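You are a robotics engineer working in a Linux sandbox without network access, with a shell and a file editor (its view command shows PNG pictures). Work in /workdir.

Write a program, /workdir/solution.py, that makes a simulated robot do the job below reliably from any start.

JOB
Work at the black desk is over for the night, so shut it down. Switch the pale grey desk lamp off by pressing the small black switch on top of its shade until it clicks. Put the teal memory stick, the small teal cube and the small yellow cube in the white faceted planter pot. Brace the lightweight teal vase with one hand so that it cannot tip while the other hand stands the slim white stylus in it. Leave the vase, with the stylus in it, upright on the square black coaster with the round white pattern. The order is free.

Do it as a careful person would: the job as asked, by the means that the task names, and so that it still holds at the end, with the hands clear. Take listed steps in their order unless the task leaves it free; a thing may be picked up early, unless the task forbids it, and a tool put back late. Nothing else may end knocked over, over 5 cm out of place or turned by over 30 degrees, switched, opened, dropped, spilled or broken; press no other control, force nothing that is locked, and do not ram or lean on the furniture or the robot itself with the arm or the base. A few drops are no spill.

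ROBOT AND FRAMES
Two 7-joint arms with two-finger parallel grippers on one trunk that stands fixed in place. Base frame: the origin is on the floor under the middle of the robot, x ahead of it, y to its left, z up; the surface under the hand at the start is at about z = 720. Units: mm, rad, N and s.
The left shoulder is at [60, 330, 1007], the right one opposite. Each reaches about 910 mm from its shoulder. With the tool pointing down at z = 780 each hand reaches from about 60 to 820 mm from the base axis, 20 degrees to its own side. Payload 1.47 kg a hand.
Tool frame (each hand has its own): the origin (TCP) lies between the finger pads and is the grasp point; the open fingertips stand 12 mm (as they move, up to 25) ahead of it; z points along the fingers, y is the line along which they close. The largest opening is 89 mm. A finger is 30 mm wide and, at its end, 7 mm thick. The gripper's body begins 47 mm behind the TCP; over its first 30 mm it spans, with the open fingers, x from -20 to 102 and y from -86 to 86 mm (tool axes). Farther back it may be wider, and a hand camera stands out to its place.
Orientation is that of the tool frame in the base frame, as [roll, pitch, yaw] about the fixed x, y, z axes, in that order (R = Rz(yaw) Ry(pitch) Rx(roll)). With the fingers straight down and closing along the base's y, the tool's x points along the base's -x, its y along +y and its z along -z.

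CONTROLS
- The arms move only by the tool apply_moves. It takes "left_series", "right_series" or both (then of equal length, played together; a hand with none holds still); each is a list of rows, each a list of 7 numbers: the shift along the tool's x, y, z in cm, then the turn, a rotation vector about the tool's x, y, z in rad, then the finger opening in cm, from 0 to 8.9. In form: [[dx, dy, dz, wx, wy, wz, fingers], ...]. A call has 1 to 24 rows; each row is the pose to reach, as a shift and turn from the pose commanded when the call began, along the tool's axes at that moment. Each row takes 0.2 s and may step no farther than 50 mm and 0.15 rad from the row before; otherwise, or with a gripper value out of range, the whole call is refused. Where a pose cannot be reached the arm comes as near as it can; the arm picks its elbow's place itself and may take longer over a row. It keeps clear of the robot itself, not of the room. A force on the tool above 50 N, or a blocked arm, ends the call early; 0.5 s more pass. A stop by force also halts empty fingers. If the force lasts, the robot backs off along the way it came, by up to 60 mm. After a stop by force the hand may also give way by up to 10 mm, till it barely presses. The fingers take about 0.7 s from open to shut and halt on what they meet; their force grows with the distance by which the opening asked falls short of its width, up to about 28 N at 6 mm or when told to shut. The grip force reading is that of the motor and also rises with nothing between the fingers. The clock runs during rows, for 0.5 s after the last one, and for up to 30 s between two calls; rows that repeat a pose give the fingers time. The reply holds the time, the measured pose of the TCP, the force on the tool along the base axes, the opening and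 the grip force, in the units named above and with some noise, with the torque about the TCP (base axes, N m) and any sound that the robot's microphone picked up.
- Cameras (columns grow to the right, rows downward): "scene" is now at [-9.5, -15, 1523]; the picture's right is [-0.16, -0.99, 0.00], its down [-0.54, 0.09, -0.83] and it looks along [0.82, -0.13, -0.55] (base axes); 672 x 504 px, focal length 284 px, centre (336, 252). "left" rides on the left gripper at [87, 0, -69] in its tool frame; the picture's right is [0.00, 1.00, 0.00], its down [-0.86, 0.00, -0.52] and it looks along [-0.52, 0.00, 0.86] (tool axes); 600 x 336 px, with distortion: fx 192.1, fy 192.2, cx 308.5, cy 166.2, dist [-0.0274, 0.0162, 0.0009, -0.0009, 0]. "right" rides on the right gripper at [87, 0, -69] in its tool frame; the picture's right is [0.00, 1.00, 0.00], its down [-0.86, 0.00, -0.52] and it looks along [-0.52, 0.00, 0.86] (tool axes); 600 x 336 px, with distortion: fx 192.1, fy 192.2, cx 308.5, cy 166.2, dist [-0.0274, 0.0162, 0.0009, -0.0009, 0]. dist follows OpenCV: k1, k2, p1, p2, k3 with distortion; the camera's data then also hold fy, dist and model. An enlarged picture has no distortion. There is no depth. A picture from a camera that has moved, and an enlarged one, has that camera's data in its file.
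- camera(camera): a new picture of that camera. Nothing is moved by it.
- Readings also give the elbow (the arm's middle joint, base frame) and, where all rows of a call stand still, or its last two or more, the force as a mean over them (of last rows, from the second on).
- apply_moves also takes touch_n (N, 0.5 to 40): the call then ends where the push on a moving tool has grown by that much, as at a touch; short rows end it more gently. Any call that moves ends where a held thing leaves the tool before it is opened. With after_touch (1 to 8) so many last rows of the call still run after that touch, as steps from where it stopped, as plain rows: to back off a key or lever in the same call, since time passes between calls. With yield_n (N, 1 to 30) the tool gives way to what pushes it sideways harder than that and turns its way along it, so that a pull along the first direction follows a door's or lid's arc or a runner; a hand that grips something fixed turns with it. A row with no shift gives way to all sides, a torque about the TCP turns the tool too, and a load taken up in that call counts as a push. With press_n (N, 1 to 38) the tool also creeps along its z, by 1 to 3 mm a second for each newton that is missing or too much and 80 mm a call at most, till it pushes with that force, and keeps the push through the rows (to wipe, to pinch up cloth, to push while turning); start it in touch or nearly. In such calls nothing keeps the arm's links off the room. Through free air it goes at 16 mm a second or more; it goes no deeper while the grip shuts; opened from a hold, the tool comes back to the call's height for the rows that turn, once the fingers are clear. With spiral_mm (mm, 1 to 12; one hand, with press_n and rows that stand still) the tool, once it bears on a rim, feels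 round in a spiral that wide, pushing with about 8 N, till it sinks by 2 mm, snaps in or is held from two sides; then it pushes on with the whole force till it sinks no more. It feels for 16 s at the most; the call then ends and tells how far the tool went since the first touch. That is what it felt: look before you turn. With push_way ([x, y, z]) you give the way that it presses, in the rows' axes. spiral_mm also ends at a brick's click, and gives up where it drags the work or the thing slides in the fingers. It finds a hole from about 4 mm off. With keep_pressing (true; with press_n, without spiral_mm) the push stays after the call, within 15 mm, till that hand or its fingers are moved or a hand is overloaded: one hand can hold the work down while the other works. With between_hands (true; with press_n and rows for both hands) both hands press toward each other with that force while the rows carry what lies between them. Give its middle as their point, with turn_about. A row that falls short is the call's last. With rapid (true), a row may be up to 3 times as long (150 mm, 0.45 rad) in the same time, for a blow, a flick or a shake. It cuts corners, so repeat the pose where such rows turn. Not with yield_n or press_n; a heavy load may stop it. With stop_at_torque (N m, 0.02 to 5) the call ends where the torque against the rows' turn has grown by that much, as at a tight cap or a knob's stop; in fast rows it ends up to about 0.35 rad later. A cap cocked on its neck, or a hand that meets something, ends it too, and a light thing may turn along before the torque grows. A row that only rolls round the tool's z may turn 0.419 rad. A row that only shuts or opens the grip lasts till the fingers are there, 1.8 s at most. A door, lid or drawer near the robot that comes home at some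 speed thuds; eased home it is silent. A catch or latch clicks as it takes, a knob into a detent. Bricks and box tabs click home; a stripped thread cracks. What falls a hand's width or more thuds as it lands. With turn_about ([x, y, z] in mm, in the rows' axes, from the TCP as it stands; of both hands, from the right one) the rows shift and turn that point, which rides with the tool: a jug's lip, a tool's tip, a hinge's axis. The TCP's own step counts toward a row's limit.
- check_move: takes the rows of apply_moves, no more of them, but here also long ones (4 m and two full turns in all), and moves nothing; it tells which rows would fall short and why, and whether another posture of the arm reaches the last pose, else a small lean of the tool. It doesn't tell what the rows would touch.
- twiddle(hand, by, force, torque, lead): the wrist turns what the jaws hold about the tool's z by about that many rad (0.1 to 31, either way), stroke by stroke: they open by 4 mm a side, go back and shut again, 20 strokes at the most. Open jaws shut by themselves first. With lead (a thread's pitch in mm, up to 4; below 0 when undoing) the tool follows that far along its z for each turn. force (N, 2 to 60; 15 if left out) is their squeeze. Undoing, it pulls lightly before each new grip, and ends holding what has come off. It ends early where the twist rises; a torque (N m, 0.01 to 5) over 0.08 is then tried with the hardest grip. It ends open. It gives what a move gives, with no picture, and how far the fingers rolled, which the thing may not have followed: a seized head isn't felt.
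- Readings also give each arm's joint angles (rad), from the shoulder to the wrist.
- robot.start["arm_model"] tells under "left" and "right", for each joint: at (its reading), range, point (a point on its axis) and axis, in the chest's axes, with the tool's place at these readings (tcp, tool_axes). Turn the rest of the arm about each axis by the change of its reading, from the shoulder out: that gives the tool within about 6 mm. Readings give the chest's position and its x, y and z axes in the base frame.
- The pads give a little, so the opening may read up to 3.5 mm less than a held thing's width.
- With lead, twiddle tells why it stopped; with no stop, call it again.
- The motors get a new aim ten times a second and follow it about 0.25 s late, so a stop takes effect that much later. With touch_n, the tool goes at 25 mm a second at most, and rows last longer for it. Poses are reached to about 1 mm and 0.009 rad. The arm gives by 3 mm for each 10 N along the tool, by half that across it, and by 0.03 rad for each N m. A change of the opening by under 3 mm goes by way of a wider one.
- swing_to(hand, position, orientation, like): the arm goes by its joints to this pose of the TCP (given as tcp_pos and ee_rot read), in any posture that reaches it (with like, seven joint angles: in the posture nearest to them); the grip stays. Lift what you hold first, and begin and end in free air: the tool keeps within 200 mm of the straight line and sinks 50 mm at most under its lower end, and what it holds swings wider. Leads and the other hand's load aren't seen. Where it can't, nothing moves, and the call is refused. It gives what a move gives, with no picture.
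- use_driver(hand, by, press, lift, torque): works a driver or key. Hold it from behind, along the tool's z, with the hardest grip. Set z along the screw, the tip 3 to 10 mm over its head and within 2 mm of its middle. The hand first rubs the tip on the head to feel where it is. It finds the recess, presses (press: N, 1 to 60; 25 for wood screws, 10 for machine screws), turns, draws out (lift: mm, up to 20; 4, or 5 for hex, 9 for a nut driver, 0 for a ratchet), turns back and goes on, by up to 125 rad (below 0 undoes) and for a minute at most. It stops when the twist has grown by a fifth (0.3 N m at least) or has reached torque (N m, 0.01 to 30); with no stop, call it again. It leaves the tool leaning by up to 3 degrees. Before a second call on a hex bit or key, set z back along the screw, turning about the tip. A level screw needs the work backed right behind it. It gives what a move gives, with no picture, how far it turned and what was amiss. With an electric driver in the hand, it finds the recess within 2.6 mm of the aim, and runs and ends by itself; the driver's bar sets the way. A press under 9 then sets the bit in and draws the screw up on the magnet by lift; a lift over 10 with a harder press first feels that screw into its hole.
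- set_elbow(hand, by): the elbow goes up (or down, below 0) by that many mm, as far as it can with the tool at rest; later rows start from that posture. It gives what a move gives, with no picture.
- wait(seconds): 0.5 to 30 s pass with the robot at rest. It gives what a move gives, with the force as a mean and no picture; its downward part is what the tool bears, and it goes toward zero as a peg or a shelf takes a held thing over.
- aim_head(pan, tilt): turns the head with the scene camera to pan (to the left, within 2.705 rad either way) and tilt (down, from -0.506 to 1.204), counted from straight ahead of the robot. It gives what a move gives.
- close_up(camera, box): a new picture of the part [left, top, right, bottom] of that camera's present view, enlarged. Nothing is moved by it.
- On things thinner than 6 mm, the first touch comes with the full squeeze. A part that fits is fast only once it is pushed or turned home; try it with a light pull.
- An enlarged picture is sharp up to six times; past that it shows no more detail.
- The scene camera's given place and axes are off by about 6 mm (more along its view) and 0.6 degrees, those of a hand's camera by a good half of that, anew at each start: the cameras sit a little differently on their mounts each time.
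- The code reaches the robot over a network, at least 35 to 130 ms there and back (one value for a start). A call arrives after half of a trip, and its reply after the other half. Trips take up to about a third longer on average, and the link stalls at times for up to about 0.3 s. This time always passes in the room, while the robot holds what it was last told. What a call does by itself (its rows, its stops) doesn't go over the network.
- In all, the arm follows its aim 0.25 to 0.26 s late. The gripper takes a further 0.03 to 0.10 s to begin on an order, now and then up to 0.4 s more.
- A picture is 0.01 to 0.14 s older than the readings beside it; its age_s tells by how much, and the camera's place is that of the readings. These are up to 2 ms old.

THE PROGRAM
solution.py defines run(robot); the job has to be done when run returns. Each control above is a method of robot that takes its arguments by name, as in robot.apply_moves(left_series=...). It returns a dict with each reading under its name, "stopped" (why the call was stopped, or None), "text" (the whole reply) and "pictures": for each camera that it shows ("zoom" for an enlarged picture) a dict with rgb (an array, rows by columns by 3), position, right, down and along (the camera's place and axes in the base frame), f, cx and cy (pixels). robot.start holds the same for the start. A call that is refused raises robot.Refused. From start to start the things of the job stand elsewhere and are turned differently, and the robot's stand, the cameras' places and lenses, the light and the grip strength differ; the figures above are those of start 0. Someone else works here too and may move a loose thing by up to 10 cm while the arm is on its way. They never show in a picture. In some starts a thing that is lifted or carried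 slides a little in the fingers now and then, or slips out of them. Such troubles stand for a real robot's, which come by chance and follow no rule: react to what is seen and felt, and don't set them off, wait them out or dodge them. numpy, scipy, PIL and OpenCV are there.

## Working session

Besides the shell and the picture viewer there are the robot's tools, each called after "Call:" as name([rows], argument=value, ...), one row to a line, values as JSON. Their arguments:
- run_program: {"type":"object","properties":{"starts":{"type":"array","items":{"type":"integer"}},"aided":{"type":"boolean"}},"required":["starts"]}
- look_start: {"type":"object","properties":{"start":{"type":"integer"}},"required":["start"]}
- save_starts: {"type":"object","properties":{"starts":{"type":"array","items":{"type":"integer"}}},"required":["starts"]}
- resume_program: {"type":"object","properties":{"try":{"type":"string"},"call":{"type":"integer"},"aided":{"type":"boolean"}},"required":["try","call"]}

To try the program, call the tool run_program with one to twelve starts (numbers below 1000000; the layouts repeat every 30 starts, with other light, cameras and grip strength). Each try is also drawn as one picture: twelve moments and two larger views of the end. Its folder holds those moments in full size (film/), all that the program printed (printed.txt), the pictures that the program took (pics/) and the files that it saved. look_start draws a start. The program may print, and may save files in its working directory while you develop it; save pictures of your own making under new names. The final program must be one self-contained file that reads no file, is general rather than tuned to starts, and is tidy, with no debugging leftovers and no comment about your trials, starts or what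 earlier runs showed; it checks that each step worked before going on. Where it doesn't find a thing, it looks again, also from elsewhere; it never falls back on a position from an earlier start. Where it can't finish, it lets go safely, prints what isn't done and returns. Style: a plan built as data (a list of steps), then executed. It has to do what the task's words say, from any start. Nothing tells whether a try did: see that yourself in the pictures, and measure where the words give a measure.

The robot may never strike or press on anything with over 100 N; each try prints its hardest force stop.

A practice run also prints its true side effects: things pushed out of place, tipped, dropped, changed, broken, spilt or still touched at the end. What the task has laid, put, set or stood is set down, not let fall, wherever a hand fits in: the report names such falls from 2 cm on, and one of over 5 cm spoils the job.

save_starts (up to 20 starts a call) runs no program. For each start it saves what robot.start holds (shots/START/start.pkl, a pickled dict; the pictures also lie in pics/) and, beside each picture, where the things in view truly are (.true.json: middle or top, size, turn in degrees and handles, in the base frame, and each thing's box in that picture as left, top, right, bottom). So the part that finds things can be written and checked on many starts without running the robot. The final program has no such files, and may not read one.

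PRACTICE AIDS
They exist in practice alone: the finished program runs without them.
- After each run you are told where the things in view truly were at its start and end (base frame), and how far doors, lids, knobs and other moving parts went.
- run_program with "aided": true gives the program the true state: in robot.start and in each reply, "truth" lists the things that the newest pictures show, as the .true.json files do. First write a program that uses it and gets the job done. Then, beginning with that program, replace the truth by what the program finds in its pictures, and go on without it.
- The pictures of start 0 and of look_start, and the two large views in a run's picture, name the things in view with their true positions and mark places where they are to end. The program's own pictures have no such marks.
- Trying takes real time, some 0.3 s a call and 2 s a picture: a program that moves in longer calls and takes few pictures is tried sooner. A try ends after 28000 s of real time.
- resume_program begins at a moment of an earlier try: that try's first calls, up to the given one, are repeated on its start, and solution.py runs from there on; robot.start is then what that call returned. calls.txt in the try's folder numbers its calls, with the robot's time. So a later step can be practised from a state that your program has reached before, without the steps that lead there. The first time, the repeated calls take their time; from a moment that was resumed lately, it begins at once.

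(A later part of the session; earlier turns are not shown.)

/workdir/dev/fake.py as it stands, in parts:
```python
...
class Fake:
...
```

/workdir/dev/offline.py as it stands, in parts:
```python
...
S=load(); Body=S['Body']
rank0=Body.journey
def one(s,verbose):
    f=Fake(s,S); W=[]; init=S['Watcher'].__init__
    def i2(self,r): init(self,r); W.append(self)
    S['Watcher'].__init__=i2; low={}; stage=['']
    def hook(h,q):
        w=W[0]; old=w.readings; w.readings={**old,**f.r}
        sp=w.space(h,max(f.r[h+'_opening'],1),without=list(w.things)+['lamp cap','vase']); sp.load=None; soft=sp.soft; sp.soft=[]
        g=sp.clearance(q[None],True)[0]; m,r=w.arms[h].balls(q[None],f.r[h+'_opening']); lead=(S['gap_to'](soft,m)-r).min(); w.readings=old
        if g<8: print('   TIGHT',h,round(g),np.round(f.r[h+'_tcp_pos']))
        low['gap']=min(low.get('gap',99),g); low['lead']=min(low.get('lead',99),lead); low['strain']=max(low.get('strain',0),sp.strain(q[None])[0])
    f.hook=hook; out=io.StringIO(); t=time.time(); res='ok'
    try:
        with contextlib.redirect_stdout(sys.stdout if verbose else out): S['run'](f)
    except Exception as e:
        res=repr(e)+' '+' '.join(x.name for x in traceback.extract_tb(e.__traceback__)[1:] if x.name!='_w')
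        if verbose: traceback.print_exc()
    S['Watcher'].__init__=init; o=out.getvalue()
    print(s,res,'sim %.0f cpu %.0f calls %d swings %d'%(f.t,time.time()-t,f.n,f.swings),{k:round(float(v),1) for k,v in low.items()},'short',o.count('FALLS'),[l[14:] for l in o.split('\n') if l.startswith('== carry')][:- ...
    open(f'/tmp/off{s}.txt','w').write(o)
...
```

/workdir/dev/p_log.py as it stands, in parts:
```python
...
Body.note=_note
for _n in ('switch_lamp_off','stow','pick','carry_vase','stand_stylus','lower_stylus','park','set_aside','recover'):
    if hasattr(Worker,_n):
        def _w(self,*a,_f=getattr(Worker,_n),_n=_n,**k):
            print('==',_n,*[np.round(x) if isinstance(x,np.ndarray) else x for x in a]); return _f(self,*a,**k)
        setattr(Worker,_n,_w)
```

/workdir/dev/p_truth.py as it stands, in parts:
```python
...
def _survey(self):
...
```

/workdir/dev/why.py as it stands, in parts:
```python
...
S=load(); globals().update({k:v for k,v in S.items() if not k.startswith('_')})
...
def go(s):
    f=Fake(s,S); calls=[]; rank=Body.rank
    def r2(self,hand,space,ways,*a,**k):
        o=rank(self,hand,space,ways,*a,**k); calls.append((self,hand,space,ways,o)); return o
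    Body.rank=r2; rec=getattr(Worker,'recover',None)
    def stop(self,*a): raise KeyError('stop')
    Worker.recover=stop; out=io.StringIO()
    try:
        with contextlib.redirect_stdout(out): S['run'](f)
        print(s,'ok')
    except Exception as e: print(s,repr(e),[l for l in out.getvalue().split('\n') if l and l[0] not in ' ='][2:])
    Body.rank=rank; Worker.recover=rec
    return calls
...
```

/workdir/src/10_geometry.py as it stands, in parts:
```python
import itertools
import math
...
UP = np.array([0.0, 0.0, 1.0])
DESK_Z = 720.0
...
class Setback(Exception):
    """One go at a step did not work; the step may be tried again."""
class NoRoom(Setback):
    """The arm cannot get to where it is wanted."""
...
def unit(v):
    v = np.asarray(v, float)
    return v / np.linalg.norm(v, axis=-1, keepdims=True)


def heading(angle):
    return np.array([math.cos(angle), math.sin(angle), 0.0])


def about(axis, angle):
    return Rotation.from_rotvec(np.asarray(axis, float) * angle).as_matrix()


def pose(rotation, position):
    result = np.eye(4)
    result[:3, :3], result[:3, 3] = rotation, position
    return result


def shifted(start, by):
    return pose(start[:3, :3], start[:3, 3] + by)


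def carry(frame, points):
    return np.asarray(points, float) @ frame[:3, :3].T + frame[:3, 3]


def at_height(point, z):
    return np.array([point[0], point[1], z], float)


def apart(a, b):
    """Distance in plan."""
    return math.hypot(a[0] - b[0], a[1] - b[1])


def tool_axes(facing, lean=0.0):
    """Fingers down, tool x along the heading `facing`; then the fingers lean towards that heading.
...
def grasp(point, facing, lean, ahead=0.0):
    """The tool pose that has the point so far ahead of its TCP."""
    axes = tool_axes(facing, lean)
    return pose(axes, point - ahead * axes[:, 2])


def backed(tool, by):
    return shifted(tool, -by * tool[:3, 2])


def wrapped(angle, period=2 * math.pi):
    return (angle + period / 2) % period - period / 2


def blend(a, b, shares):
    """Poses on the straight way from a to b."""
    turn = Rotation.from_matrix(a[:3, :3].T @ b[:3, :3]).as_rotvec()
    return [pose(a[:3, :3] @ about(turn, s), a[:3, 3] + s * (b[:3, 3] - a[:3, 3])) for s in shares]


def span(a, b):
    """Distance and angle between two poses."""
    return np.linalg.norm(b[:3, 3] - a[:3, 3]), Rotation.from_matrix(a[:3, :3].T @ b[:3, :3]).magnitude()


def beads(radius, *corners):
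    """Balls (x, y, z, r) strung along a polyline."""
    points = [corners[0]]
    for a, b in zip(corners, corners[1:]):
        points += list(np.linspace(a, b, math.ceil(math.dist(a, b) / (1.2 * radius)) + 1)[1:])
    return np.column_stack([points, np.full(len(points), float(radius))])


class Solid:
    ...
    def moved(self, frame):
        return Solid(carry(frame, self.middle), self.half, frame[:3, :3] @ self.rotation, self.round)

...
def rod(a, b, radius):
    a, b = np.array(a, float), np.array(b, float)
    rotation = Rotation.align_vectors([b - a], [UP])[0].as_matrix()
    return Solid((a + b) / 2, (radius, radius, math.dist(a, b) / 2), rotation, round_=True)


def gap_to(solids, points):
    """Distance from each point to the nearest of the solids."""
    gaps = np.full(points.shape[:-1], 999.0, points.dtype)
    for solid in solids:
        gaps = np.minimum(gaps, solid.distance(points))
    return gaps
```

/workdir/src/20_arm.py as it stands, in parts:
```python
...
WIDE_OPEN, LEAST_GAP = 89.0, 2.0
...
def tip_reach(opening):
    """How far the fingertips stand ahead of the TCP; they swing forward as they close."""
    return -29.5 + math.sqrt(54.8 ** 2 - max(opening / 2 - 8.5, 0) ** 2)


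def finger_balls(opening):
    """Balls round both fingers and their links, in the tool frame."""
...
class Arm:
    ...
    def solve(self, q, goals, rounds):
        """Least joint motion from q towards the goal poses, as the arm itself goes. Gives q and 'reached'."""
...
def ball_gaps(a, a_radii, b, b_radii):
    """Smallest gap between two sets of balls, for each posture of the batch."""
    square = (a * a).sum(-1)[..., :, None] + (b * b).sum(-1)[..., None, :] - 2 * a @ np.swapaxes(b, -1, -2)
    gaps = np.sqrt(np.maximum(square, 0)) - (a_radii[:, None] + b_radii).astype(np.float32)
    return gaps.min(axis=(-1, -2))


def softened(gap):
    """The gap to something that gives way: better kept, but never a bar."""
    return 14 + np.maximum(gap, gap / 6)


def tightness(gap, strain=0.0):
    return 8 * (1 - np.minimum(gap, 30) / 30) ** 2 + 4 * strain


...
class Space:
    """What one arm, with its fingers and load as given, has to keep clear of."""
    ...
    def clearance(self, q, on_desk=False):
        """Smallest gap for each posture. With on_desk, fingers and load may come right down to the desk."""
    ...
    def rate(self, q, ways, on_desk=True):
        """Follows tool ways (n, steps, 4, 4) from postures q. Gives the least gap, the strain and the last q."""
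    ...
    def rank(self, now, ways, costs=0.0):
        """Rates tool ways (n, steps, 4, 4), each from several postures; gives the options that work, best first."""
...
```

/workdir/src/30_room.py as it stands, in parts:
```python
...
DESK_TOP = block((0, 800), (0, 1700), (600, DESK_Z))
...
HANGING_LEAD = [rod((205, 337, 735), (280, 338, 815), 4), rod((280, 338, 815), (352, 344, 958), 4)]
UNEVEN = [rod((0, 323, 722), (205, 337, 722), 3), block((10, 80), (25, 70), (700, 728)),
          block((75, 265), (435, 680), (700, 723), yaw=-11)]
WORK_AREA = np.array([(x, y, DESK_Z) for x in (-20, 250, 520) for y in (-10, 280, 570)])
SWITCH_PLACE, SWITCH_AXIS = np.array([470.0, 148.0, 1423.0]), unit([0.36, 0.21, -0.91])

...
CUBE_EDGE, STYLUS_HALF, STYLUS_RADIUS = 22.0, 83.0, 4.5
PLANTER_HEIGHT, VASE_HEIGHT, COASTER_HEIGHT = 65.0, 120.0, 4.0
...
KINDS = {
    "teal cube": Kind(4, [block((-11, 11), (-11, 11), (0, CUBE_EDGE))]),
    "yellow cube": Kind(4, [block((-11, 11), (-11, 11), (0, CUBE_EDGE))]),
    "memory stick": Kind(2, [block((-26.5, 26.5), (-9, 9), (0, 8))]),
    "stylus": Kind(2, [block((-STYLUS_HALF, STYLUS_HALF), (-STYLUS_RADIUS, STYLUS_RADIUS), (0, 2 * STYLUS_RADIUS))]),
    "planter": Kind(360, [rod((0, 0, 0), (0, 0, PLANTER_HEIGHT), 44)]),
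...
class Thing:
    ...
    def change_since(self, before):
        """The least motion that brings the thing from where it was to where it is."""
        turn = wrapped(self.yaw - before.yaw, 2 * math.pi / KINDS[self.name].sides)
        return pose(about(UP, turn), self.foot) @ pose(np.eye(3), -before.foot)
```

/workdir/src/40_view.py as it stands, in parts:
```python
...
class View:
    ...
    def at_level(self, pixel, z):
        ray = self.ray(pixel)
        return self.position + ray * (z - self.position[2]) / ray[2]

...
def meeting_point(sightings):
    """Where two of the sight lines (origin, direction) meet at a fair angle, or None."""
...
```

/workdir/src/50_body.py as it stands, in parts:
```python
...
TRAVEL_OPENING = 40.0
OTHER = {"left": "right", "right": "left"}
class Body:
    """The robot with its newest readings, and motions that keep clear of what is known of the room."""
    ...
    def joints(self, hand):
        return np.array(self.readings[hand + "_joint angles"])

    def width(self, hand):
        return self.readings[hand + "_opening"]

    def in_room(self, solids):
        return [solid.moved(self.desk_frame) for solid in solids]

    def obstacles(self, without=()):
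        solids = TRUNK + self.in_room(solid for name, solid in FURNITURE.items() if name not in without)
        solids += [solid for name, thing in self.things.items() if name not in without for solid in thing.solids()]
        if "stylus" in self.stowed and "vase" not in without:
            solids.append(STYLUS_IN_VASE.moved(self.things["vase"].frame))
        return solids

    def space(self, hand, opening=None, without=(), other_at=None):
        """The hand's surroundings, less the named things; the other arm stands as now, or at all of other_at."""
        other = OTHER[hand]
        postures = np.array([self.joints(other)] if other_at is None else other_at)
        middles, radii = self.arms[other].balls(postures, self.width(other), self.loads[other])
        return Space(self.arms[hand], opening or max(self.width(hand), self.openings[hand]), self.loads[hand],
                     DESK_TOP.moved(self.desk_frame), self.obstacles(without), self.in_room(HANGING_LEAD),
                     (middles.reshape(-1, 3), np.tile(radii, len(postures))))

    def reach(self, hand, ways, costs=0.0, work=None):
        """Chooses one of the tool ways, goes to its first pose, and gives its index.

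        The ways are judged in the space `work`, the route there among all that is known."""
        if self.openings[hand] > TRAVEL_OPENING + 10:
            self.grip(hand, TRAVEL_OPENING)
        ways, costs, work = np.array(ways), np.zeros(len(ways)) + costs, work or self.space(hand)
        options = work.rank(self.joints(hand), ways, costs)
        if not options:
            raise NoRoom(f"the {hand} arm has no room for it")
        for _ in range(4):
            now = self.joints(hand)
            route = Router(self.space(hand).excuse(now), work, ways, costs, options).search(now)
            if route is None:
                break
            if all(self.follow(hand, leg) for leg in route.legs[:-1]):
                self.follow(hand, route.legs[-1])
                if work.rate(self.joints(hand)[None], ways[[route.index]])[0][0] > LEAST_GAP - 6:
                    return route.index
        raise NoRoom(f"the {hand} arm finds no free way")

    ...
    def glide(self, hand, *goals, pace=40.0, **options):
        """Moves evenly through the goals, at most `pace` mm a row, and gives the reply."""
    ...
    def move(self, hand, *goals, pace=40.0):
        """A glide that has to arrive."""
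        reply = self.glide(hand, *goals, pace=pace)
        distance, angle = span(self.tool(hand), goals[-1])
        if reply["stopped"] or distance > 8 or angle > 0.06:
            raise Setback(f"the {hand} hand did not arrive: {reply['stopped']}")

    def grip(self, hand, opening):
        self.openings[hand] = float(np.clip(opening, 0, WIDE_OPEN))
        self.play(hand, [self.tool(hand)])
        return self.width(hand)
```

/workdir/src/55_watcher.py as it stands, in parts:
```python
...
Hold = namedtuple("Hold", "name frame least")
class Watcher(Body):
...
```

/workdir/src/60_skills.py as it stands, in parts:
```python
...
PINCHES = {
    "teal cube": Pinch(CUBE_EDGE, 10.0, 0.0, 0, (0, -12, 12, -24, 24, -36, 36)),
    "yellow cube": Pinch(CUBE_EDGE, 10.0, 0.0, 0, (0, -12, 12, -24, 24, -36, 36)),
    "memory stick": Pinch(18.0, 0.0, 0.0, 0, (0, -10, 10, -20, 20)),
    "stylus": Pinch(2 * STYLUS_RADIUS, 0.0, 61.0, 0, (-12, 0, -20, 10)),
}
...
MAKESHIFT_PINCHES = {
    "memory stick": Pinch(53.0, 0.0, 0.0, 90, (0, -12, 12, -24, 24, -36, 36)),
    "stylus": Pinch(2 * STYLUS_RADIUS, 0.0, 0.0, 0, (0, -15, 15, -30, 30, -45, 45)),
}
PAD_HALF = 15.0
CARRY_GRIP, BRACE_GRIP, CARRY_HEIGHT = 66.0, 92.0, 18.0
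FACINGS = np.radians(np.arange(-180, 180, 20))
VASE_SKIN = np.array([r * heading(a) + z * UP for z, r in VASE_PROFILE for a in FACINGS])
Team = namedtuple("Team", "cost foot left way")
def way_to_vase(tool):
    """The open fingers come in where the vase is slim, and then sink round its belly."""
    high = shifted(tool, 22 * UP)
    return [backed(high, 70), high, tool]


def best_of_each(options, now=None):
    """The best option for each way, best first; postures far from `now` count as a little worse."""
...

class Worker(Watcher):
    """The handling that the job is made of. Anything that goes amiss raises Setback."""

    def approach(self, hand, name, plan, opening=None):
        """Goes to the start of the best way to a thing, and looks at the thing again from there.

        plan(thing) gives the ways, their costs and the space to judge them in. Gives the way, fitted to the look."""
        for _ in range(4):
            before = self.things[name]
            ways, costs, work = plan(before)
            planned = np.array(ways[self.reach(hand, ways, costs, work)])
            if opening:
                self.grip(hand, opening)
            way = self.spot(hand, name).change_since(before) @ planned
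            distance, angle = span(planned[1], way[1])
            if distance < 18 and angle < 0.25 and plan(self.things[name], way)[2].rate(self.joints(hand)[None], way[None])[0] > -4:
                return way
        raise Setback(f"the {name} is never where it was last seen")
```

```bash
cd /workdir && python3 - <<'E'
p='src/60_skills.py'; s=open(p).read()
s=s[:s.index('class Worker')]
s+='''class Worker(Watcher):
    """The handling that the job is made of. Anything that goes amiss raises Setback."""

    def approach(self, hand, name, plan, space, opening=None):
        """Goes to the start of the best way to a thing, and looks at the thing again from there.

        plan(thing) gives the ways and their costs, space() where to judge them. Gives the way, fitted to the look."""
        for _ in range(5):
            before = self.things[name]
            ways, costs = plan(before)
            planned = np.array(ways[self.reach(hand, ways, costs, space())])
            if opening:
                self.grip(hand, opening)
            way = self.spot(hand, name).change_since(before) @ planned
            distance, angle = span(planned[1], way[1])
            if distance < 3 and angle < 0.06 or distance < 18 and angle < 0.25 and self.fits(hand, space(), way):
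                return way
        raise Setback(f"the {name} is never where it was last seen")

    def feel_to(self, hand, goal, pace=2.5):
        """Creeps towards the goal and stops at a touch; tells whether it touched."""
        stopped = self.glide(hand, goal, pace=pace, touch_n=3.0)["stopped"]
        self.check_hold(hand)
        return bool(stopped)

    def take(self, hand, name, least, most):
        """Shuts the fingers on a thing whose width has to lie between least and most."""
        if not least < self.grip(hand, 0) < most:
            raise Setback(f"the {hand} fingers missed the {name}")
        frame = np.linalg.inv(self.tool(hand)) @ self.things[name].frame
        frame[1, 3] = 0.0
        self.held[hand] = Hold(name, frame, 0.6 * least)

    def check_hold(self, hand):
        if self.held[hand] and self.width(hand) < self.held[hand].least:
            raise Setback(f"the {self.held[hand].name} slipped out of the {hand} hand")

    def let_go(self, hand, spare):
        self.grip(hand, self.width(hand) + spare)
        self.held[hand] = self.loads[hand] = None

    def draw_back(self, hand, by=70.0):
        """Takes the open hand back the way its fingers point, or as near to that as there is room for."""
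        tool, space = self.tool(hand), self.space(hand, without=self.things)
        goals = [shifted(backed(tool, share * by), up * UP) for share in (1, 0.7, 0.4) for up in (15, 0, 30)]
        ways = np.array([blend(tool, goal, (0, 0.5, 1)) for goal in goals])
        gap, strain, _ = space.rate(np.tile(self.joints(hand), (len(ways), 1)), ways)
        self.glide(hand, goals[np.argmin(tightness(gap, strain) + 0.3 * np.arange(len(ways)))], pace=15)

    def park(self, hand):
        """Takes the hand up and out of the head's view of the work."""
        side, work = (1 if hand == "left" else -1), self.space(hand, TRAVEL_OPENING)
        work.soft += [rod(self.head.position, point, 5) for point in carry(self.desk_frame, WORK_AREA)]
        if work.clearance(self.joints(hand)[None])[0] < 25 or self.tool(hand)[2, 3] < 1000:
            self.reach(hand, [[grasp(np.array([x, side * y, z]), facing, lean)]
                              for x, y, z in ((330, 330, 1230), (330, 330, 1050), (200, 500, 1280), (150, 650, 1280))
                              for facing in FACINGS[::2] for lean in (-0.6, 0.0, 0.6)], work=work)

    def take_stock(self):
        """Clears the head's view and finds where everything is now."""
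        for hand in self.arms:
            self.park(hand)
        self.survey()

    def need(self, *names):
        """Makes sure that the things' places are known: by the head's camera, else by the right hand's."""
        missing = lambda: [name for name in names if name not in self.things and name not in self.stowed]
        if missing():
            self.take_stock()
        for point in carry(self.desk_frame, SEARCH_POINTS):
            if not missing():
                return
            with contextlib.suppress(NoRoom):
                self.reach("right", [[grasp(point, facing, lean, 170)] for facing in FACINGS for lean in (-0.3, 0, 0.4, 0.8)])
                self.scan("right", missing())
        if missing():
            raise Setback("not to be found: " + ", ".join(missing()))

    def recover(self):
        """After a setback: puts down what the hands hold, takes them clear, and looks afresh."""
        for hand in ("right", "left"):
            hold = self.held[hand]
            if hold and self.width(hand) > hold.least and hand == "right":
                self.put_vase_aside() if hold.name == "vase" else self.put_aside()
            elif self.tool(hand)[2, 3] < DESK_Z + 200:
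                self.let_go(hand, 8 if self.tool(hand)[2, 2] < -0.75 else WIDE_OPEN)
                self.draw_back(hand)
            self.held[hand] = self.loads[hand] = None
        self.take_stock()

    # ---- the lamp

    def switch_lamp_off(self):
        switch, axis = self.find_switch(), self.desk_frame[:3, :3] @ SWITCH_AXIS
        ways = []
        for facing in math.atan2(axis[1], axis[0]) + np.radians([-40, -30, -20, -10, 0, 10]):
            along = unit(heading(facing) - axis * (heading(facing) @ axis))
            axes = np.column_stack([-axis, np.cross(axis, along), along]) @ about((0, 1, 0), radians(-4))
            on_it = pose(axes, switch - axes @ (-PAD_HALF, 0, 16))
            ways.append([shifted(on_it, -30 * axis), shifted(on_it, -7 * axis), shifted(on_it, 9 * axis)])
        clear, near, deep = ways[self.reach("right", ways, work=self.space("right", 1.0, without=["lamp cap"]))]
        self.grip("right", 0)
        before = self.lamp_glow()
        self.move("right", near, pace=10)
        for force in (2.5, 2.0, 2.0):
            reply = self.glide("right", deep, pace=0.8, touch_n=force)
            if "click" in reply["text"] or not reply["stopped"]:
                break
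        self.glide("right", shifted(self.tool("right"), -10 * axis), pace=3)
        self.move("right", clear, pace=10)
        if self.lamp_glow() > 0.88 * before:
            raise Setback("the lamp's light has not gone out")
        self.lamp_off = True

    def find_switch(self):
        """Sights the switch with the right hand's camera from two sides."""
        guess, sightings = carry(self.desk_frame, SWITCH_PLACE), []
        ahead = math.atan2(self.desk_frame[1, 0], self.desk_frame[0, 0])
        for facing, distance in ((-15, 120), (35, 85), (10, 100), (-25, 85)):
            ways = [[grasp(guess, ahead + radians(facing + turn), radians(lean), distance)]
                    for turn in (-8, 0, 8) for lean in (75, 85, 95)]
            self.reach("right", ways)
            sightings += self.sight_switch(guess)
            switch = meeting_point(sightings)
            if switch is not None:
                self.align_desk(switch)
                return switch
        raise Setback("the lamp's switch is not to be seen")

    # ---- small things

    def finger_room(self, name, width, tool):
        """The widest fair opening for pinching a thing at this pose, and the gap that it leaves to its neighbours."""
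        near = [solid for other, thing in self.things.items() if other != name for solid in thing.solids()]
        for spare in (18, 13, 9, 6):
            balls = finger_balls(width + spare)
            gap = (gap_to(near, carry(tool, balls[:, :3])) - balls[:, 3]).min()
            if gap > 2:
                break
        return width + spare, gap

    def pinch_ways(self, thing, pinch):
        sides, ways, costs = KINDS[thing.name].sides, [], []
        for side, lean in itertools.product(range(sides), np.radians(pinch.leans)):
            facing = thing.yaw + radians(pinch.turn) + side * 2 * math.pi / sides
            tip = thing.foot + pinch.aside * heading(facing) + UP * (pinch.above + PAD_HALF * abs(math.sin(lean)))
            tool = grasp(tip, facing, lean, tip_reach(pinch.width))
            opening, gap = self.finger_room(thing.name, pinch.width, tool)
            bump = gap_to(self.in_room(UNEVEN), tip) < 18 and not pinch.above
            ways.append([backed(tool, 75), backed(tool, 30), tool, shifted(tool, 35 * UP)])
            costs.append(5 * abs(lean - radians(pinch.leans[0])) + (pinch.width + 18 - opening) / 8
                         + max(2 - gap, 0) + 1.5 * bump)
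        return ways, costs

    def pinch_space(self, pinch, without=()):
        flat = [name for name in self.things if name not in ("planter", "vase")]
        return self.space("right", pinch.width + 14, without=[*flat, *without])

    def pick(self, name, pinch):
        """Pinches a small thing with the right hand and lifts it."""
        self.openings["right"] = min(pinch.width + 18, TRAVEL_OPENING)
        _, above, tool, lifted = self.approach("right", name, lambda thing: self.pinch_ways(thing, pinch),
                                               lambda: self.pinch_space(pinch))
        self.openings["right"], _ = self.finger_room(name, pinch.width, tool)
        self.move("right", above, backed(tool, 16), pace=15)
        if self.feel_to("right", tool if pinch.above else shifted(tool, -2 * UP)):
            if self.tool("right")[2, 3] > tool[2, 3] + 11 - pinch.above / 2:
                raise Setback(f"the fingers came down on something beside the {name}")
            self.glide("right", shifted(self.tool("right"), 1.2 * UP))
        self.take("right", name, pinch.width - 4.5, pinch.width + min(0.45 * pinch.width, 8))
        solid = KINDS[name].solids[0].moved(self.held["right"].frame)
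        reach = solid.rotation[:, 0] * (solid.half[0] - solid.half[1])
        self.loads["right"] = beads(solid.half[1] + 1, solid.middle - reach, solid.middle + reach)
        del self.things[name]
        self.move("right", lifted, pace=12)
        self.check_hold("right")

    def fetch(self, name):
        """Picks a small thing up properly, first bringing it into the open if there is no room for that."""
        try:
            self.pick(name, PINCHES[name])
        except NoRoom:
            if name not in MAKESHIFT_PINCHES:
                raise
            self.pick(name, MAKESHIFT_PINCHES[name])
            self.put_aside()
            self.pick(name, PINCHES[name])

    def free_spots(self, radius, without=()):
        """Even places on the desk, near the robot, with so much room round them."""
        spots = carry(self.desk_frame, [(x, y, DESK_Z) for x in range(55, 270, 35) for y in range(75, 400, 35)])
        return spots[(gap_to(self.obstacles(without), spots) > radius) & (gap_to(self.in_room(UNEVEN), spots) > 36)]

    def put_aside(self):
        """Lays the small thing that the right hand holds on a free part of the desk."""
        name, frame, _ = self.held["right"]
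        if name == "stylus" and self.tool("right")[2, 2] > -0.75:
            self.glide("right", at_level(self.tool("right"), DESK_Z + VASE_HEIGHT + 175), pace=15)
        ends = np.array([(-1, 0, 0), (0, 0, 0), (1, 0, 0)]) * KINDS[name].solids[0].half[0]
        places, costs = [], []
        for spot, yaw in itertools.product(self.free_spots(35), FACINGS[::2]):
            place = Thing(name, spot, yaw)
            room = gap_to(self.obstacles(), carry(place.frame, ends)).min()
            if room > 30 and carry(np.linalg.inv(self.desk_frame) @ place.frame, ends)[:, :2].min() > 30:
                places.append(place)
                costs.append(max(110 - room, 0) / 25)
        if not places:
            raise NoRoom(f"there is no free place for the {name}")
        order = np.argsort(costs)[:120]
        tools = [places[k].frame @ np.linalg.inv(frame) for k in order]
        ways = [[shifted(tool, 45 * UP), shifted(tool, 2 * UP), backed(tool, 60)] for tool in tools]
        k = self.reach("right", ways, np.array(costs)[order], self.space("right", self.width("right") + 14))
        self.move("right", shifted(tools[k], 25 * UP), pace=15)
        self.feel_to("right", shifted(tools[k], -3 * UP))
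        self.things[name] = places[order[k]]
        self.let_go("right", 12)
        self.move("right", backed(self.tool("right"), 60), pace=15)

    def planter_ways(self, planter):
        """The held thing's ways into the planter: from a look at it, over the mouth, down as far as fingers go."""
        hold, ways, costs = self.held["right"], [], []
        middle = carry(hold.frame, KINDS[hold.name].solids[0].middle)
        held_lean = math.asin(hold.frame[0, 2])
        for facing, lean in itertools.product(FACINGS, np.radians([0, -7, 7, -14, 14, -22, 22])):
            axes, depth = tool_axes(facing, lean), 45 - 30 * abs(lean)
            inside = pose(axes, planter.foot + UP * (PLANTER_HEIGHT - 6) - axes @ (middle[0], 0, tip_reach(20)))
            over = backed(inside, 28 + 25 * abs(lean))
            ways.append([shifted(over, 14 * UP - 30 * heading(facing)), over, backed(inside, 6 - depth)])
            costs.append(6 * abs(lean) + 2 * abs(lean - held_lean))
        return ways, costs

    def stow(self, name):
        """Puts a small thing in the planter."""
        self.need(name, "planter", "vase")
        self.fetch(name)
        space = lambda: self.space("right", self.width("right") + 8, without=["planter"])
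        for _ in range(3):
            view, over, deep = self.approach("right", "planter", self.planter_ways, space)
            shift = -self.slide_in_hand() * over[:3, 0]
            self.move("right", shifted(over, shift), pace=15)
            self.feel_to("right", shifted(deep, shift), pace=2.8)
            top = carry(self.tool("right") @ self.held["right"].frame, 2 * KINDS[name].solids[0].middle)
            if top[2] < DESK_Z + PLANTER_HEIGHT + 2:
                break
            self.move("right", over, pace=10)
        else:
            raise Setback(f"the {name} does not go into the planter")
        self.let_go("right", 7)
        self.move("right", shifted(over, shift), backed(over, 8), view, pace=12)
        self.stowed.add(name)
        if not self.seen_in_planter(name):
            raise Setback(f"the {name} is not to be seen in the planter")

    # ---- the vase

    def vase_paths(self, start, goal):
        """The two best paths for the vase's foot, low over the desk and round whatever stands there, with costs."""
        solids, soft = self.obstacles(without=["vase"]), self.in_room(HANGING_LEAD)
        shares, paths = np.linspace(0, 1, 7)[:, None], []
        across = np.cross(UP, goal - start) / max(apart(goal, start), 1)
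        for bow, height in itertools.product((0, -35, 35, -70, 70, -110, 110), (CARRY_HEIGHT, 35, 80)):
            path = start + shares * (goal - start) + bow * across * 4 * shares * (1 - shares) + UP * height
            skin = (path[1:-1, None] + VASE_SKIN).reshape(-1, 3)
            gap = min(gap_to(solids, skin).min() + 8, softened(gap_to(soft, skin).min() - 10))
            inside = carry(np.linalg.inv(self.desk_frame), path[1:-1])[:, :2].min()
            paths.append((tightness(gap) + abs(bow) / 100 + height / 25 + max(35 - inside, 0) / 10, path))
        return sorted(paths, key=lambda path: path[0])[:2]

    def vase_space(self):
        return self.space("right", WIDE_OPEN, without=["vase"])

    def carry_ways(self, vase, goal):
        """Whole ways to take the vase, carry it upright to the goal and leave it there."""
        grips, ends = list(itertools.product(FACINGS, np.radians((54, 66, 80)))), []
        for foot in (vase.foot, goal):
            ways = [way_to_vase(grasp(foot + UP * CARRY_GRIP, facing, lean, 3)) for facing, lean in grips]
            ends.append(best_of_each(self.vase_space().rank(self.joints("right"), ways)))
        pairs = [(a.cost + b.cost + 0.6 * abs(turn), grips[a.index], turn) for a, b in itertools.product(*ends)
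                 for turn in [wrapped(grips[b.index][0] - grips[a.index][0])] if grips[a.index][1] == grips[b.index][1]]
        pairs = sorted(pairs, key=lambda pair: pair[0])[:50]
        ways, costs = [], []
        for (cost, path), (_, (facing, lean), turn) in itertools.product(self.vase_paths(vase.foot, goal), pairs):
            facings = facing + turn * np.r_[0, np.linspace(0, 1, len(path)), 1]
            tools = [grasp(foot + UP * CARRY_GRIP, f, lean, 3) for foot, f in zip([vase.foot, *path, goal], facings)]
            ways.append([*way_to_vase(tools[0]), *tools[1:-1], *way_to_vase(tools[-1])[::-1]])
            costs.append(cost + 0.3 * abs(turn) + 1.0 * (lean < radians(60)))
        if not ways:
            raise NoRoom("the right arm has no room to carry the vase")
        return ways, costs

    def carry_vase(self, goal, onto=None):
        """Carries the vase with the right hand to the goal, which is looked at on the way if it is a thing."""
        _, high, tool, *path, down, _, _ = self.approach(
            "right", "vase", lambda vase: self.carry_ways(vase, goal), self.vase_space, WIDE_OPEN)
        self.move("right", backed(high, 45), high, pace=14)
        self.move("right", tool, pace=6)
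        self.take("right", "vase", 72, 87)
        foot = self.held["right"].frame[:3, 3]
        self.bear_vase(path[:1], pace=8)
        if onto:
            far = max(sum(apart(carry(step, foot), goal) > 105 for step in path), 1)
            self.bear_vase(path[1:far])
            path, seen = path[far - 1:], self.spot("right", onto).foot
            if apart(seen, goal) > 20:
                raise Setback(f"the {onto} is not where it was")
            goal = at_height(seen, goal[2])
        miss = at_height(goal - carry(down, foot), 0)
        self.bear_vase([shifted(step, miss * (k + 1) / len(path)) for k, step in enumerate(path)])
        self.set_vase_down(shifted(down, miss))

    def bear_vase(self, steps, pace=22.0):
        """Moves with the vase in hand, and makes sure on the way that it has not sunk in the fingers."""
        for k in range(0, len(steps), 3):
            self.move("right", *steps[k:k + 3], pace=pace)
            if self.width("right") < 76:
                raise Setback("the vase slides in the fingers")

    def set_vase_down(self, tool):
        """Lowers the vase at this tool pose till it stands, lets go and draws back."""
        self.feel_to("right", shifted(tool, -6 * UP), pace=2.0)
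        foot = (self.tool("right") @ self.held["right"].frame)[:3, 3]
        self.things["vase"] = Thing("vase", at_height(foot, DESK_Z))
        self.let_go("right", WIDE_OPEN)
        clear, high, _ = way_to_vase(self.tool("right"))
        self.glide("right", high, clear, pace=10)

    def put_vase_aside(self):
        """Sets the vase down on the nearest free piece of desk that the hand can go straight to."""
        tool = self.tool("right")
        foot = at_height((tool @ self.held["right"].frame)[:3, 3], DESK_Z)
        spots = foot + np.array([r * heading(a) for r in (0, 15, 30, 50, 75, 100) for a in FACINGS[::2]])
        room = gap_to(self.obstacles(without=["vase"]), spots)
        inside = carry(np.linalg.inv(self.desk_frame), spots)[:, :2].min(1)
        ways = np.array([[tool, shifted(tool, (spot - foot) / 2), shifted(tool, spot - foot)] for spot in spots])
        gap, _, _ = self.vase_space().rate(np.tile(self.joints("right"), (len(ways), 1)), ways)
        k = np.argmin(np.linalg.norm(spots - foot, axis=1) + 5 * np.maximum(45 - np.minimum(room, inside), 0)
                      + 10 * np.maximum(4 - gap, 0))
        self.glide("right", ways[k, -1], pace=15)
        self.set_vase_down(at_level(ways[k, -1], DESK_Z + CARRY_GRIP))

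    def put_vase_on_coaster(self):
        self.need("vase", "coaster")
        self.carry_vase(at_height(self.things["coaster"].foot, DESK_Z + COASTER_HEIGHT), onto="coaster")
        self.spot("right", "vase")
        if not self.vase_on_coaster():
            raise Setback("the vase does not stand on the middle of the coaster")

    def vase_on_coaster(self):
        return {"vase", "coaster"} <= set(self.things) and apart(self.things["vase"].foot, self.things["coaster"].foot) < 18

    # ---- the stylus

    def brace_ways(self, foot):
        tools = [grasp(foot + UP * BRACE_GRIP, facing, lean, 3)
                 for facing in np.radians(np.arange(-120, 20, 20)) for lean in np.radians([78, 88])]
        return [[backed(tool, 75), tool] for tool in tools]

    def standing_ways(self, foot, lean, tip):
        """Ways to lower a stylus, whose tip is at `tip` in the tool frame, from over the vase to its floor."""
        ways = []
        for facing in FACINGS:
            axes = tool_axes(facing, lean)
            down = pose(axes, foot + 3 * UP - axes @ tip)
            ways.append([shifted(down, UP * (VASE_HEIGHT + 25)), shifted(down, UP * 70), backed(down, 30), down])
        return ways

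    def standing_space(self, left_at=None):
        space = self.space("right", 30.0, without=["vase", "stylus"], other_at=left_at)
        space.load = None
        return space

    def teams(self, feet, costs, lean, tip):
        """Ways for the left hand to brace the vase at one of the places while the right lowers the stylus.

        Gives them best first, one for each way of the right hand; the left camera sees how the stylus hangs."""
        ways = {"left": np.array([self.brace_ways(foot) for foot in feet]),
                "right": np.array([self.standing_ways(foot, lean, tip) for foot in feet])}
        spaces = {"left": self.space("left", WIDE_OPEN, ["vase", "stylus"], [self.arms["right"].home]),
                  "right": self.standing_space([self.arms["left"].home])}
        options = [best_of_each(spaces[hand].rank(self.joints(hand), np.concatenate(ways[hand])), self.joints(hand))
                   for hand in ("left", "right")]
        pairs, teams = [], {}
        for left, right in itertools.product(*options):
            (place, i), (right_place, j) = divmod(left.index, ways["left"].shape[1]), divmod(right.index, len(FACINGS))
            way = ways["right"][right_place, j]
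            if place == right_place and abs(way[0, :3, 1] @ ways["left"][place, i, 0, :3, 2]) > 0.55:
                pairs.append((Team(costs[place] + left.cost + right.cost, feet[place], left, way), right))
        for team, right in sorted(pairs, key=lambda pair: pair[0].cost)[:200]:
            gap = ball_gaps(*self.arms["left"].balls(np.array([team.left.first, team.left.last]), WIDE_OPEN),
                            *self.arms["right"].balls(np.array([right.first, right.last]), 30.0)).min()
            team = team._replace(cost=team.cost + tightness(gap))
            if gap > LEAST_GAP and (right.index not in teams or team.cost < teams[right.index].cost):
                teams[right.index] = team
        if not teams:
            raise NoRoom("the hands have no room to work together at the vase")
        return sorted(teams.values(), key=lambda team: team.cost)

    def bring_vase_to_hand(self):
        """Moves the vase, unless both hands can work well where it stands and it leaves room to take the stylus."""
        here, pinch = self.things["vase"].foot, PINCHES["stylus"]
        feet = np.vstack([here, self.free_spots(62, without=["vase"])])
        costs = np.array([3.0 * (apart(foot, here) > 0) + apart(foot, here) / 300 for foot in feet])
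        picks = best_of_each(self.pinch_space(pinch, ["vase"]).rank(
            self.joints("right"), *self.pinch_ways(self.things["stylus"], pinch)))
        if picks:
            middles, radii = self.arms["right"].balls(np.array([pick.last for pick in picks]), TRAVEL_OPENING)
            for k, foot in enumerate(feet):
                gaps = (gap_to(Thing("vase", foot).solids(), middles - 35 * UP) - radii).min(1)
                costs[k] += min(np.min([pick.cost - picks[0].cost for pick in picks] + tightness(gaps - 8)), 8)
        lean = radians(pinch.leans[0])
        tip = tool_axes(0, lean).T @ (-STYLUS_HALF - pinch.aside, 0, 0) + (0, 0, tip_reach(pinch.width))
        teams = self.teams(feet, costs, math.pi / 2 + lean, tip)
        for foot in list(dict.fromkeys(tuple(team.foot) for team in teams))[:4]:
            if apart(foot, here) == 0:
                return
            with contextlib.suppress(NoRoom):
                return self.carry_vase(np.array(foot))
        raise NoRoom("the vase cannot be brought to where both hands reach it")

    def hold_stylus_over_vase(self, lean, tip):
        """Brings the stylus over the vase in a posture that leaves the left hand room; gives the way down."""
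        for team in self.teams([self.things["vase"].foot], [0.0], lean, tip)[:4]:
            with contextlib.suppress(NoRoom):
                self.reach("right", [team.way], work=self.standing_space([team.left.first, team.left.last]))
                return team.way
        raise NoRoom("the right arm cannot bring the stylus over the vase")

    def brace_vase(self, way):
        """Takes hold of the vase with the left hand, clear of the right arm on its way down."""
        postures = [self.joints("right")]
        for step in way[1:]:
            postures.append(self.arms["right"].solve(postures[-1][None], step, 8)[0][0])

        def plan(vase):
            ways = self.brace_ways(vase.foot)
            return ways, [20 * max(0.55 - abs(way[0, :3, 1] @ start[:3, 2]), 0) for start, _ in ways]

        _, brace = self.approach("left", "vase", plan, lambda: self.space("left", WIDE_OPEN, ["vase"], postures), WIDE_OPEN)
        self.move("left", backed(brace, 50), brace, pace=14)
        self.take("left", "vase", 50, 82)

    def stand_stylus(self):
        """Stands the stylus in the vase with the right hand while the left braces the vase."""
        self.need("stylus", "vase")
        self.bring_vase_to_hand()
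        self.fetch("stylus")
        frame = self.held["right"].frame
        down = frame[:3, 0] * -np.sign(frame[0, 0])
        tip, lean = carry(frame, STYLUS_RADIUS * UP) + STYLUS_HALF * down, math.acos(down[2])
        way = self.hold_stylus_over_vase(lean, tip)
        self.brace_vase(way)
        if apart(self.things["vase"].foot, carry(way[0], tip)) > 22:
            ways = self.standing_ways(self.things["vase"].foot, lean, tip)
            costs = [20 * max(0.55 - abs(way[0][:3, 1] @ self.tool("left")[:3, 2]), 0) for way in ways]
            self.reach("right", ways, costs, self.standing_space())
        self.lower_stylus(tip, down)
        self.let_go("right", 20)
        self.stowed.add("stylus")
        self.glide("right", backed(self.tool("right"), 45), pace=12)
        self.let_go("left", WIDE_OPEN)
        self.glide("left", backed(self.tool("left"), 75), pace=15)
        if not self.seen_in_vase("left"):
            raise Setback("the stylus is not to be seen in the vase")
        self.park("left")

    def lower_stylus(self, tip, down):
        """Aims the stylus at the vase's mouth by the left camera, and lowers it to the vase's floor."""
        for _ in range(4):
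            self.check_hold("right")
            mouth, tip, down = self.sight_stylus(tip, down)
            tool = self.tool("right")
            over = shifted(tool, mouth + 14 * UP - carry(tool, tip))
            self.move("right", over, pace=8)
            if apart(carry(tool, tip), mouth) > 12:
                continue
            if not self.feel_to("right", shifted(over, -34 * UP), pace=3.0):
                break
            self.move("right", shifted(over, 12 * UP), pace=8)
        else:
            raise Setback("the stylus does not find the vase's mouth")
        floor = shifted(over, -UP * (VASE_HEIGHT + 14))
        if not self.feel_to("right", shifted(floor, 14 * UP), pace=5.0):
            self.feel_to("right", shifted(floor, -2 * UP), pace=1.5)
'''
open(p,'w').write(s)

p='src/10_geometry.py'; s=open(p).read()
s=s.replace("import itertools","import contextlib\nimport itertools")
s=s.replace('''def apart(a, b):''','''def at_level(tool, z):
    return pose(tool[:3, :3], at_height(tool[:3, 3], z))


def apart(a, b):''')
open(p,'w').write(s)
p='src/30_room.py'; s=open(p).read()
s=s.replace('''SWITCH_PLACE,''','''SEARCH_POINTS = np.array([(x, y, DESK_Z) for x, y in ((330, 240), (120, 330), (120, 120), (330, 110), (100, 480))])
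SWITCH_PLACE,''')
open(p,'w').write(s)
p='src/50_body.py'; s=open(p).read()
a=s.index('    def space(self'); b=s.index('    def reach(self')
s=s[:a]+'''    def space(self, hand, opening=None, without=(), other_at=None):
        """The hand's surroundings, less the named things; the other arm stands as now, or at all of other_at."""
        other = OTHER[hand]
        postures = [self.joints(other)] if other_at is None else other_at
        balls = [self.arms[other].balls(posture[None], self.width(other), None if k else self.loads[other])
                 for k, posture in enumerate(postures)]
        other_balls = np.vstack([middles[0] for middles, _ in balls]), np.concatenate([radii for _, radii in balls])
        return Space(self.arms[hand], opening or max(self.width(hand), self.openings[hand]), self.loads[hand],
                     DESK_TOP.moved(self.desk_frame), self.obstacles(without), self.in_room(HANGING_LEAD), other_balls)

    def fits(self, hand, space, way):
        """Whether the arm, from the posture that it has now, can follow the way."""
        return space.rate(self.joints(hand)[None], np.array([[self.tool(hand), *way[1:]]]))[0][0] > LEAST_GAP - 6

'''+s[b:]
s=s.replace('''if work.rate(self.joints(hand)[None], ways[[route.index]])[0][0] > LEAST_GAP - 6:''','''if self.fits(hand, work, ways[route.index]):''')
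open(p,'w').write(s)
E
cat > src/70_plan.py <<'E'


# ---------------------------------------------------------------- the plan

# Each step: its words, the skill and what it is given, and how to tell that the step is done.
Step = namedtuple("Step", "words skill arguments done")
PLAN = [
    Step("switch the lamp off", "switch_lamp_off", (), lambda worker: worker.lamp_off),
    Step("put the teal cube in the planter", "stow", ("teal cube",), lambda worker: "teal cube" in worker.stowed),
    Step("put the yellow cube in the planter", "stow", ("yellow cube",), lambda worker: "yellow cube" in worker.stowed),
    Step("put the memory stick in the planter", "stow", ("memory stick",), lambda worker: "memory stick" in worker.stowed),
    Step("stand the stylus in the braced vase", "stand_stylus", (), lambda worker: "stylus" in worker.stowed),
    Step("leave the vase on the coaster", "put_vase_on_coaster", (), Worker.vase_on_coaster),
]
GOES_AT_A_STEP, ROUNDS = 3, 3


def attempt(action, *arguments):
    """Runs the action, and tells whether it went through."""
    try:
        action(*arguments)
    except Setback as setback:
        print(f"Setback: {setback}.")
        return False
    return True


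def regain_footing(worker):
    """Brings the robot to a safe rest with empty hands; tells whether that worked."""
    return any(attempt(worker.recover) for _ in range(3))


def carry_out(worker, step):
    for _ in range(GOES_AT_A_STEP):
        if step.done(worker):
            return
        if not attempt(getattr(worker, step.skill), *step.arguments):
            regain_footing(worker)


def run(robot):
    worker = Worker(robot)
    if attempt(worker.find_desk):
        for _ in range(ROUNDS):
            for step in PLAN:
                carry_out(worker, step)
            regain_footing(worker)
            if all(step.done(worker) for step in PLAN):
                break
    left_over = [step.words for step in PLAN if not step.done(worker)]
    print("Not done: " + "; ".join(left_over) + "." if left_over else "The desk is shut down.")
E
python3 - <<'E'
p='/workdir/dev/p_log.py'; s=open(p).read()
s=s.replace("'park','set_aside','recover'","'park','put_aside','put_vase_aside','recover','brace_vase'").replace("np.round(x) if isinstance(x,np.ndarray) else x for x in a","np.round(x) if isinstance(x,np.ndarray) else x if isinstance(x,str) else '' for x in a")
open(p,'w').write(s)
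p='/workdir/dev/p_truth.py'; s=open(p).read()
s+='''
Watcher.scan=lambda self,hand,names:_survey(self)
'''
open(p,'w').write(s)
p='/workdir/dev/offline.py'; s=open(p).read()
s=s.replace("rank0=Body.journey\n","").replace("if l.startswith('== carry')][:-1]","if l.startswith(('== carry','== put_'))][:-1]").replace("('desk','cubes')","('desk','cubes','The desk')")
s=s.replace("    f=Fake(s,S); W=[];","    S['RANDOM']=np.random.default_rng(s); f=Fake(s,S); W=[];")
open(p,'w').write(s)
p='/workdir/dev/why.py'; s=open(p).read()
s=s.replace('''    f=Fake(s,S); calls=[]; rank=Body.rank
    def r2(self,hand,space,ways,*a,**k):
        o=rank(self,hand,space,ways,*a,**k); calls.append((self,hand,space,ways,o)); return o
    Body.rank=r2;''','''    S['RANDOM']=np.random.default_rng(s); f=Fake(s,S); calls=[]; rank=Space.rank; W=[]; init=Watcher.__init__
    def i2(self,r): init(self,r); W.append(self)
    Watcher.__init__=i2
    def r2(self,now,ways,*a,**k):
        o=rank(self,now,ways,*a,**k); calls.append((W[0],'left' if self.arm is W[0].arms['left'] else 'right',self,np.array(ways),o)); return o
    Space.rank=r2;''').replace("Body.rank=rank;","Space.rank=rank; Watcher.__init__=init;")
s=s.replace("def stop(self,*a): raise KeyError('stop')","def stop(self,*a):\n        if 'Setback' in out.getvalue(): raise KeyError('stop')")
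open(p,'w').write(s)
E
cat > off.sh <<'E'
#!/bin/bash
# offline plan check on two cores: off.sh starts...
cd /workdir; export OMP_NUM_THREADS=1 OPENBLAS_NUM_THREADS=1; A=(); B=(); k=0
for s in "$@"; do if (( k++ % 2 )); then A+=($s); else B+=($s); fi; done
python3 -W ignore dev/offline.py "${A[@]}" > /tmp/a.txt 2>&1 & python3 -W ignore dev/offline.py "${B[@]}" > /tmp/b.txt 2>&1; wait
cat /tmp/a.txt /tmp/b.txt | sort -n | cut -c1-330
E
chmod +x off.sh; ./build.sh dev/p_log.py dev/p_truth.py; ./off.sh 0 1 4 6 13 17 18 20 21 23 25 26 29 11
```

```text
1387 solution.py
Still running in the background as job /tmp/bash_jobs.1000/bfe35f6fba1c (pid 2625).
```

```bash
cat /tmp/a.txt /tmp/b.txt | cut -c1-600
```

```text
1 ok sim 667 cpu 197 calls 401 swings 5 {'gap': -5.0, 'lead': 6.3, 'strain': 0.3} short 0 ['[ 320. -235.  720.]', '', '[285.  45. 720.]', '', '', '[ 590. -160.  724.]', '[355.  45. 720.]', '', '', '', '[ 590. -160.  724.]', '[355.  45. 720.]', '', '', ''] ['Setback: the left fingers missed the vase.', 'Setback: the left fingers missed the vase.', 'Setback: the left fingers missed the vase.', 'Setback: the left fingers missed the vase.', 'Setback: the left fingers missed the vase.', 'Setback: the left fingers missed the vase.', 'Setback: the left fingers missed the vase.', 'Setback: the left fi
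6 ok sim 607 cpu 170 calls 380 swings 0 {'gap': -5.0, 'lead': -9.5, 'strain': 0.3} short 0 ['[440. -10. 720.]', '', '', '', '[ 640. -110.  724.]', '[405.  95. 720.]', '', '', '', '[ 640. -110.  724.]', '', '[405.  95. 720.]', '', ''] ['Setback: the left fingers missed the vase.', 'Setback: the left fingers missed the vase.', 'Setback: the left fingers missed the vase.', 'Setback: the left fingers missed the vase.', 'Setback: the left fingers missed the vase.', 'Setback: the left fingers missed the vase.', 'Setback: the left fingers missed the vase.', 'Setback: the left fingers missed the vase.
17 ok sim 721 cpu 196 calls 451 swings 2 {'gap': -5.0, 'lead': -14.0, 'strain': 0.1} short 0 ['[370.  95. 720.]', '', '', '', '[698.   8. 724.]', '[405.  95. 720.]', '', '', '', '[698.   8. 724.]', '[405.  95. 720.]', '', '', ''] ['Setback: the right fingers missed the memory stick.', 'Setback: the right fingers missed the memory stick.', 'Setback: the right fingers missed the memory stick.', 'Setback: the left fingers missed the vase.', 'Setback: the left fingers missed the vase.', 'Setback: the left fingers missed the vase.', 'Setback: the right fingers missed the memory stick.', 'Setback: t
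0 ok sim 594 cpu 190 calls 374 swings 1 {'gap': -4.3, 'lead': -3.8, 'strain': 0.4} short 0 ['', '', '', '[ 640. -210.  724.]', '', '', '[ 510. -110.  720.]', '', '[ 640. -210.  724.]', '[545. -75. 720.]', '', '', ''] ['Setback: the left fingers missed the vase.', 'Setback: the left fingers missed the vase.', 'Setback: the left fingers missed the vase.', 'Setback: the left fingers missed the vase.', 'Setback: the left fingers missed the vase.', 'Setback: the left fingers missed the vase.', 'Setback: the left fingers missed the vase.', 'Setback: the left fingers missed the vase.', 'Setback: the 
4 ok sim 643 cpu 182 calls 394 swings 0 {'gap': -5.0, 'lead': -24.2, 'strain': 0.1} short 0 ['[ 335. -115.  720.]', '', '', '', '[672.   3. 724.]', '[370.  95. 720.]', '', '', '', '[672.   3. 724.]', '[440. -10. 720.]', '', '[335.  95. 720.]', '', ''] ['Setback: the left fingers missed the vase.', 'Setback: the left fingers missed the vase.', 'Setback: the left fingers missed the vase.', 'Setback: the left fingers missed the vase.', 'Setback: the left fingers missed the vase.', 'Setback: the left fingers missed the vase.', 'Setback: the left fingers missed the vase.', 'Setback: the left finger
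13 ok sim 602 cpu 171 calls 377 swings 1 {'gap': -4.3, 'lead': -12.1, 'strain': 0.3} short 0 ['[355.  95. 720.]', '', '', '', '[523. -51. 724.]', '[390.  95. 720.]', '', '', '', '[523. -51. 724.]', '[390.  95. 720.]', '', '', ''] ['Setback: the left fingers missed the vase.', 'Setback: the left fingers missed the vase.', 'Setback: the left fingers missed the vase.', 'Setback: the left fingers missed the vase.', 'Setback: the left fingers missed the vase.', 'Setback: the left fingers missed the vase.', 'Setback: the left fingers missed the vase.', 'Setback: the left fingers missed the vase.', '
```

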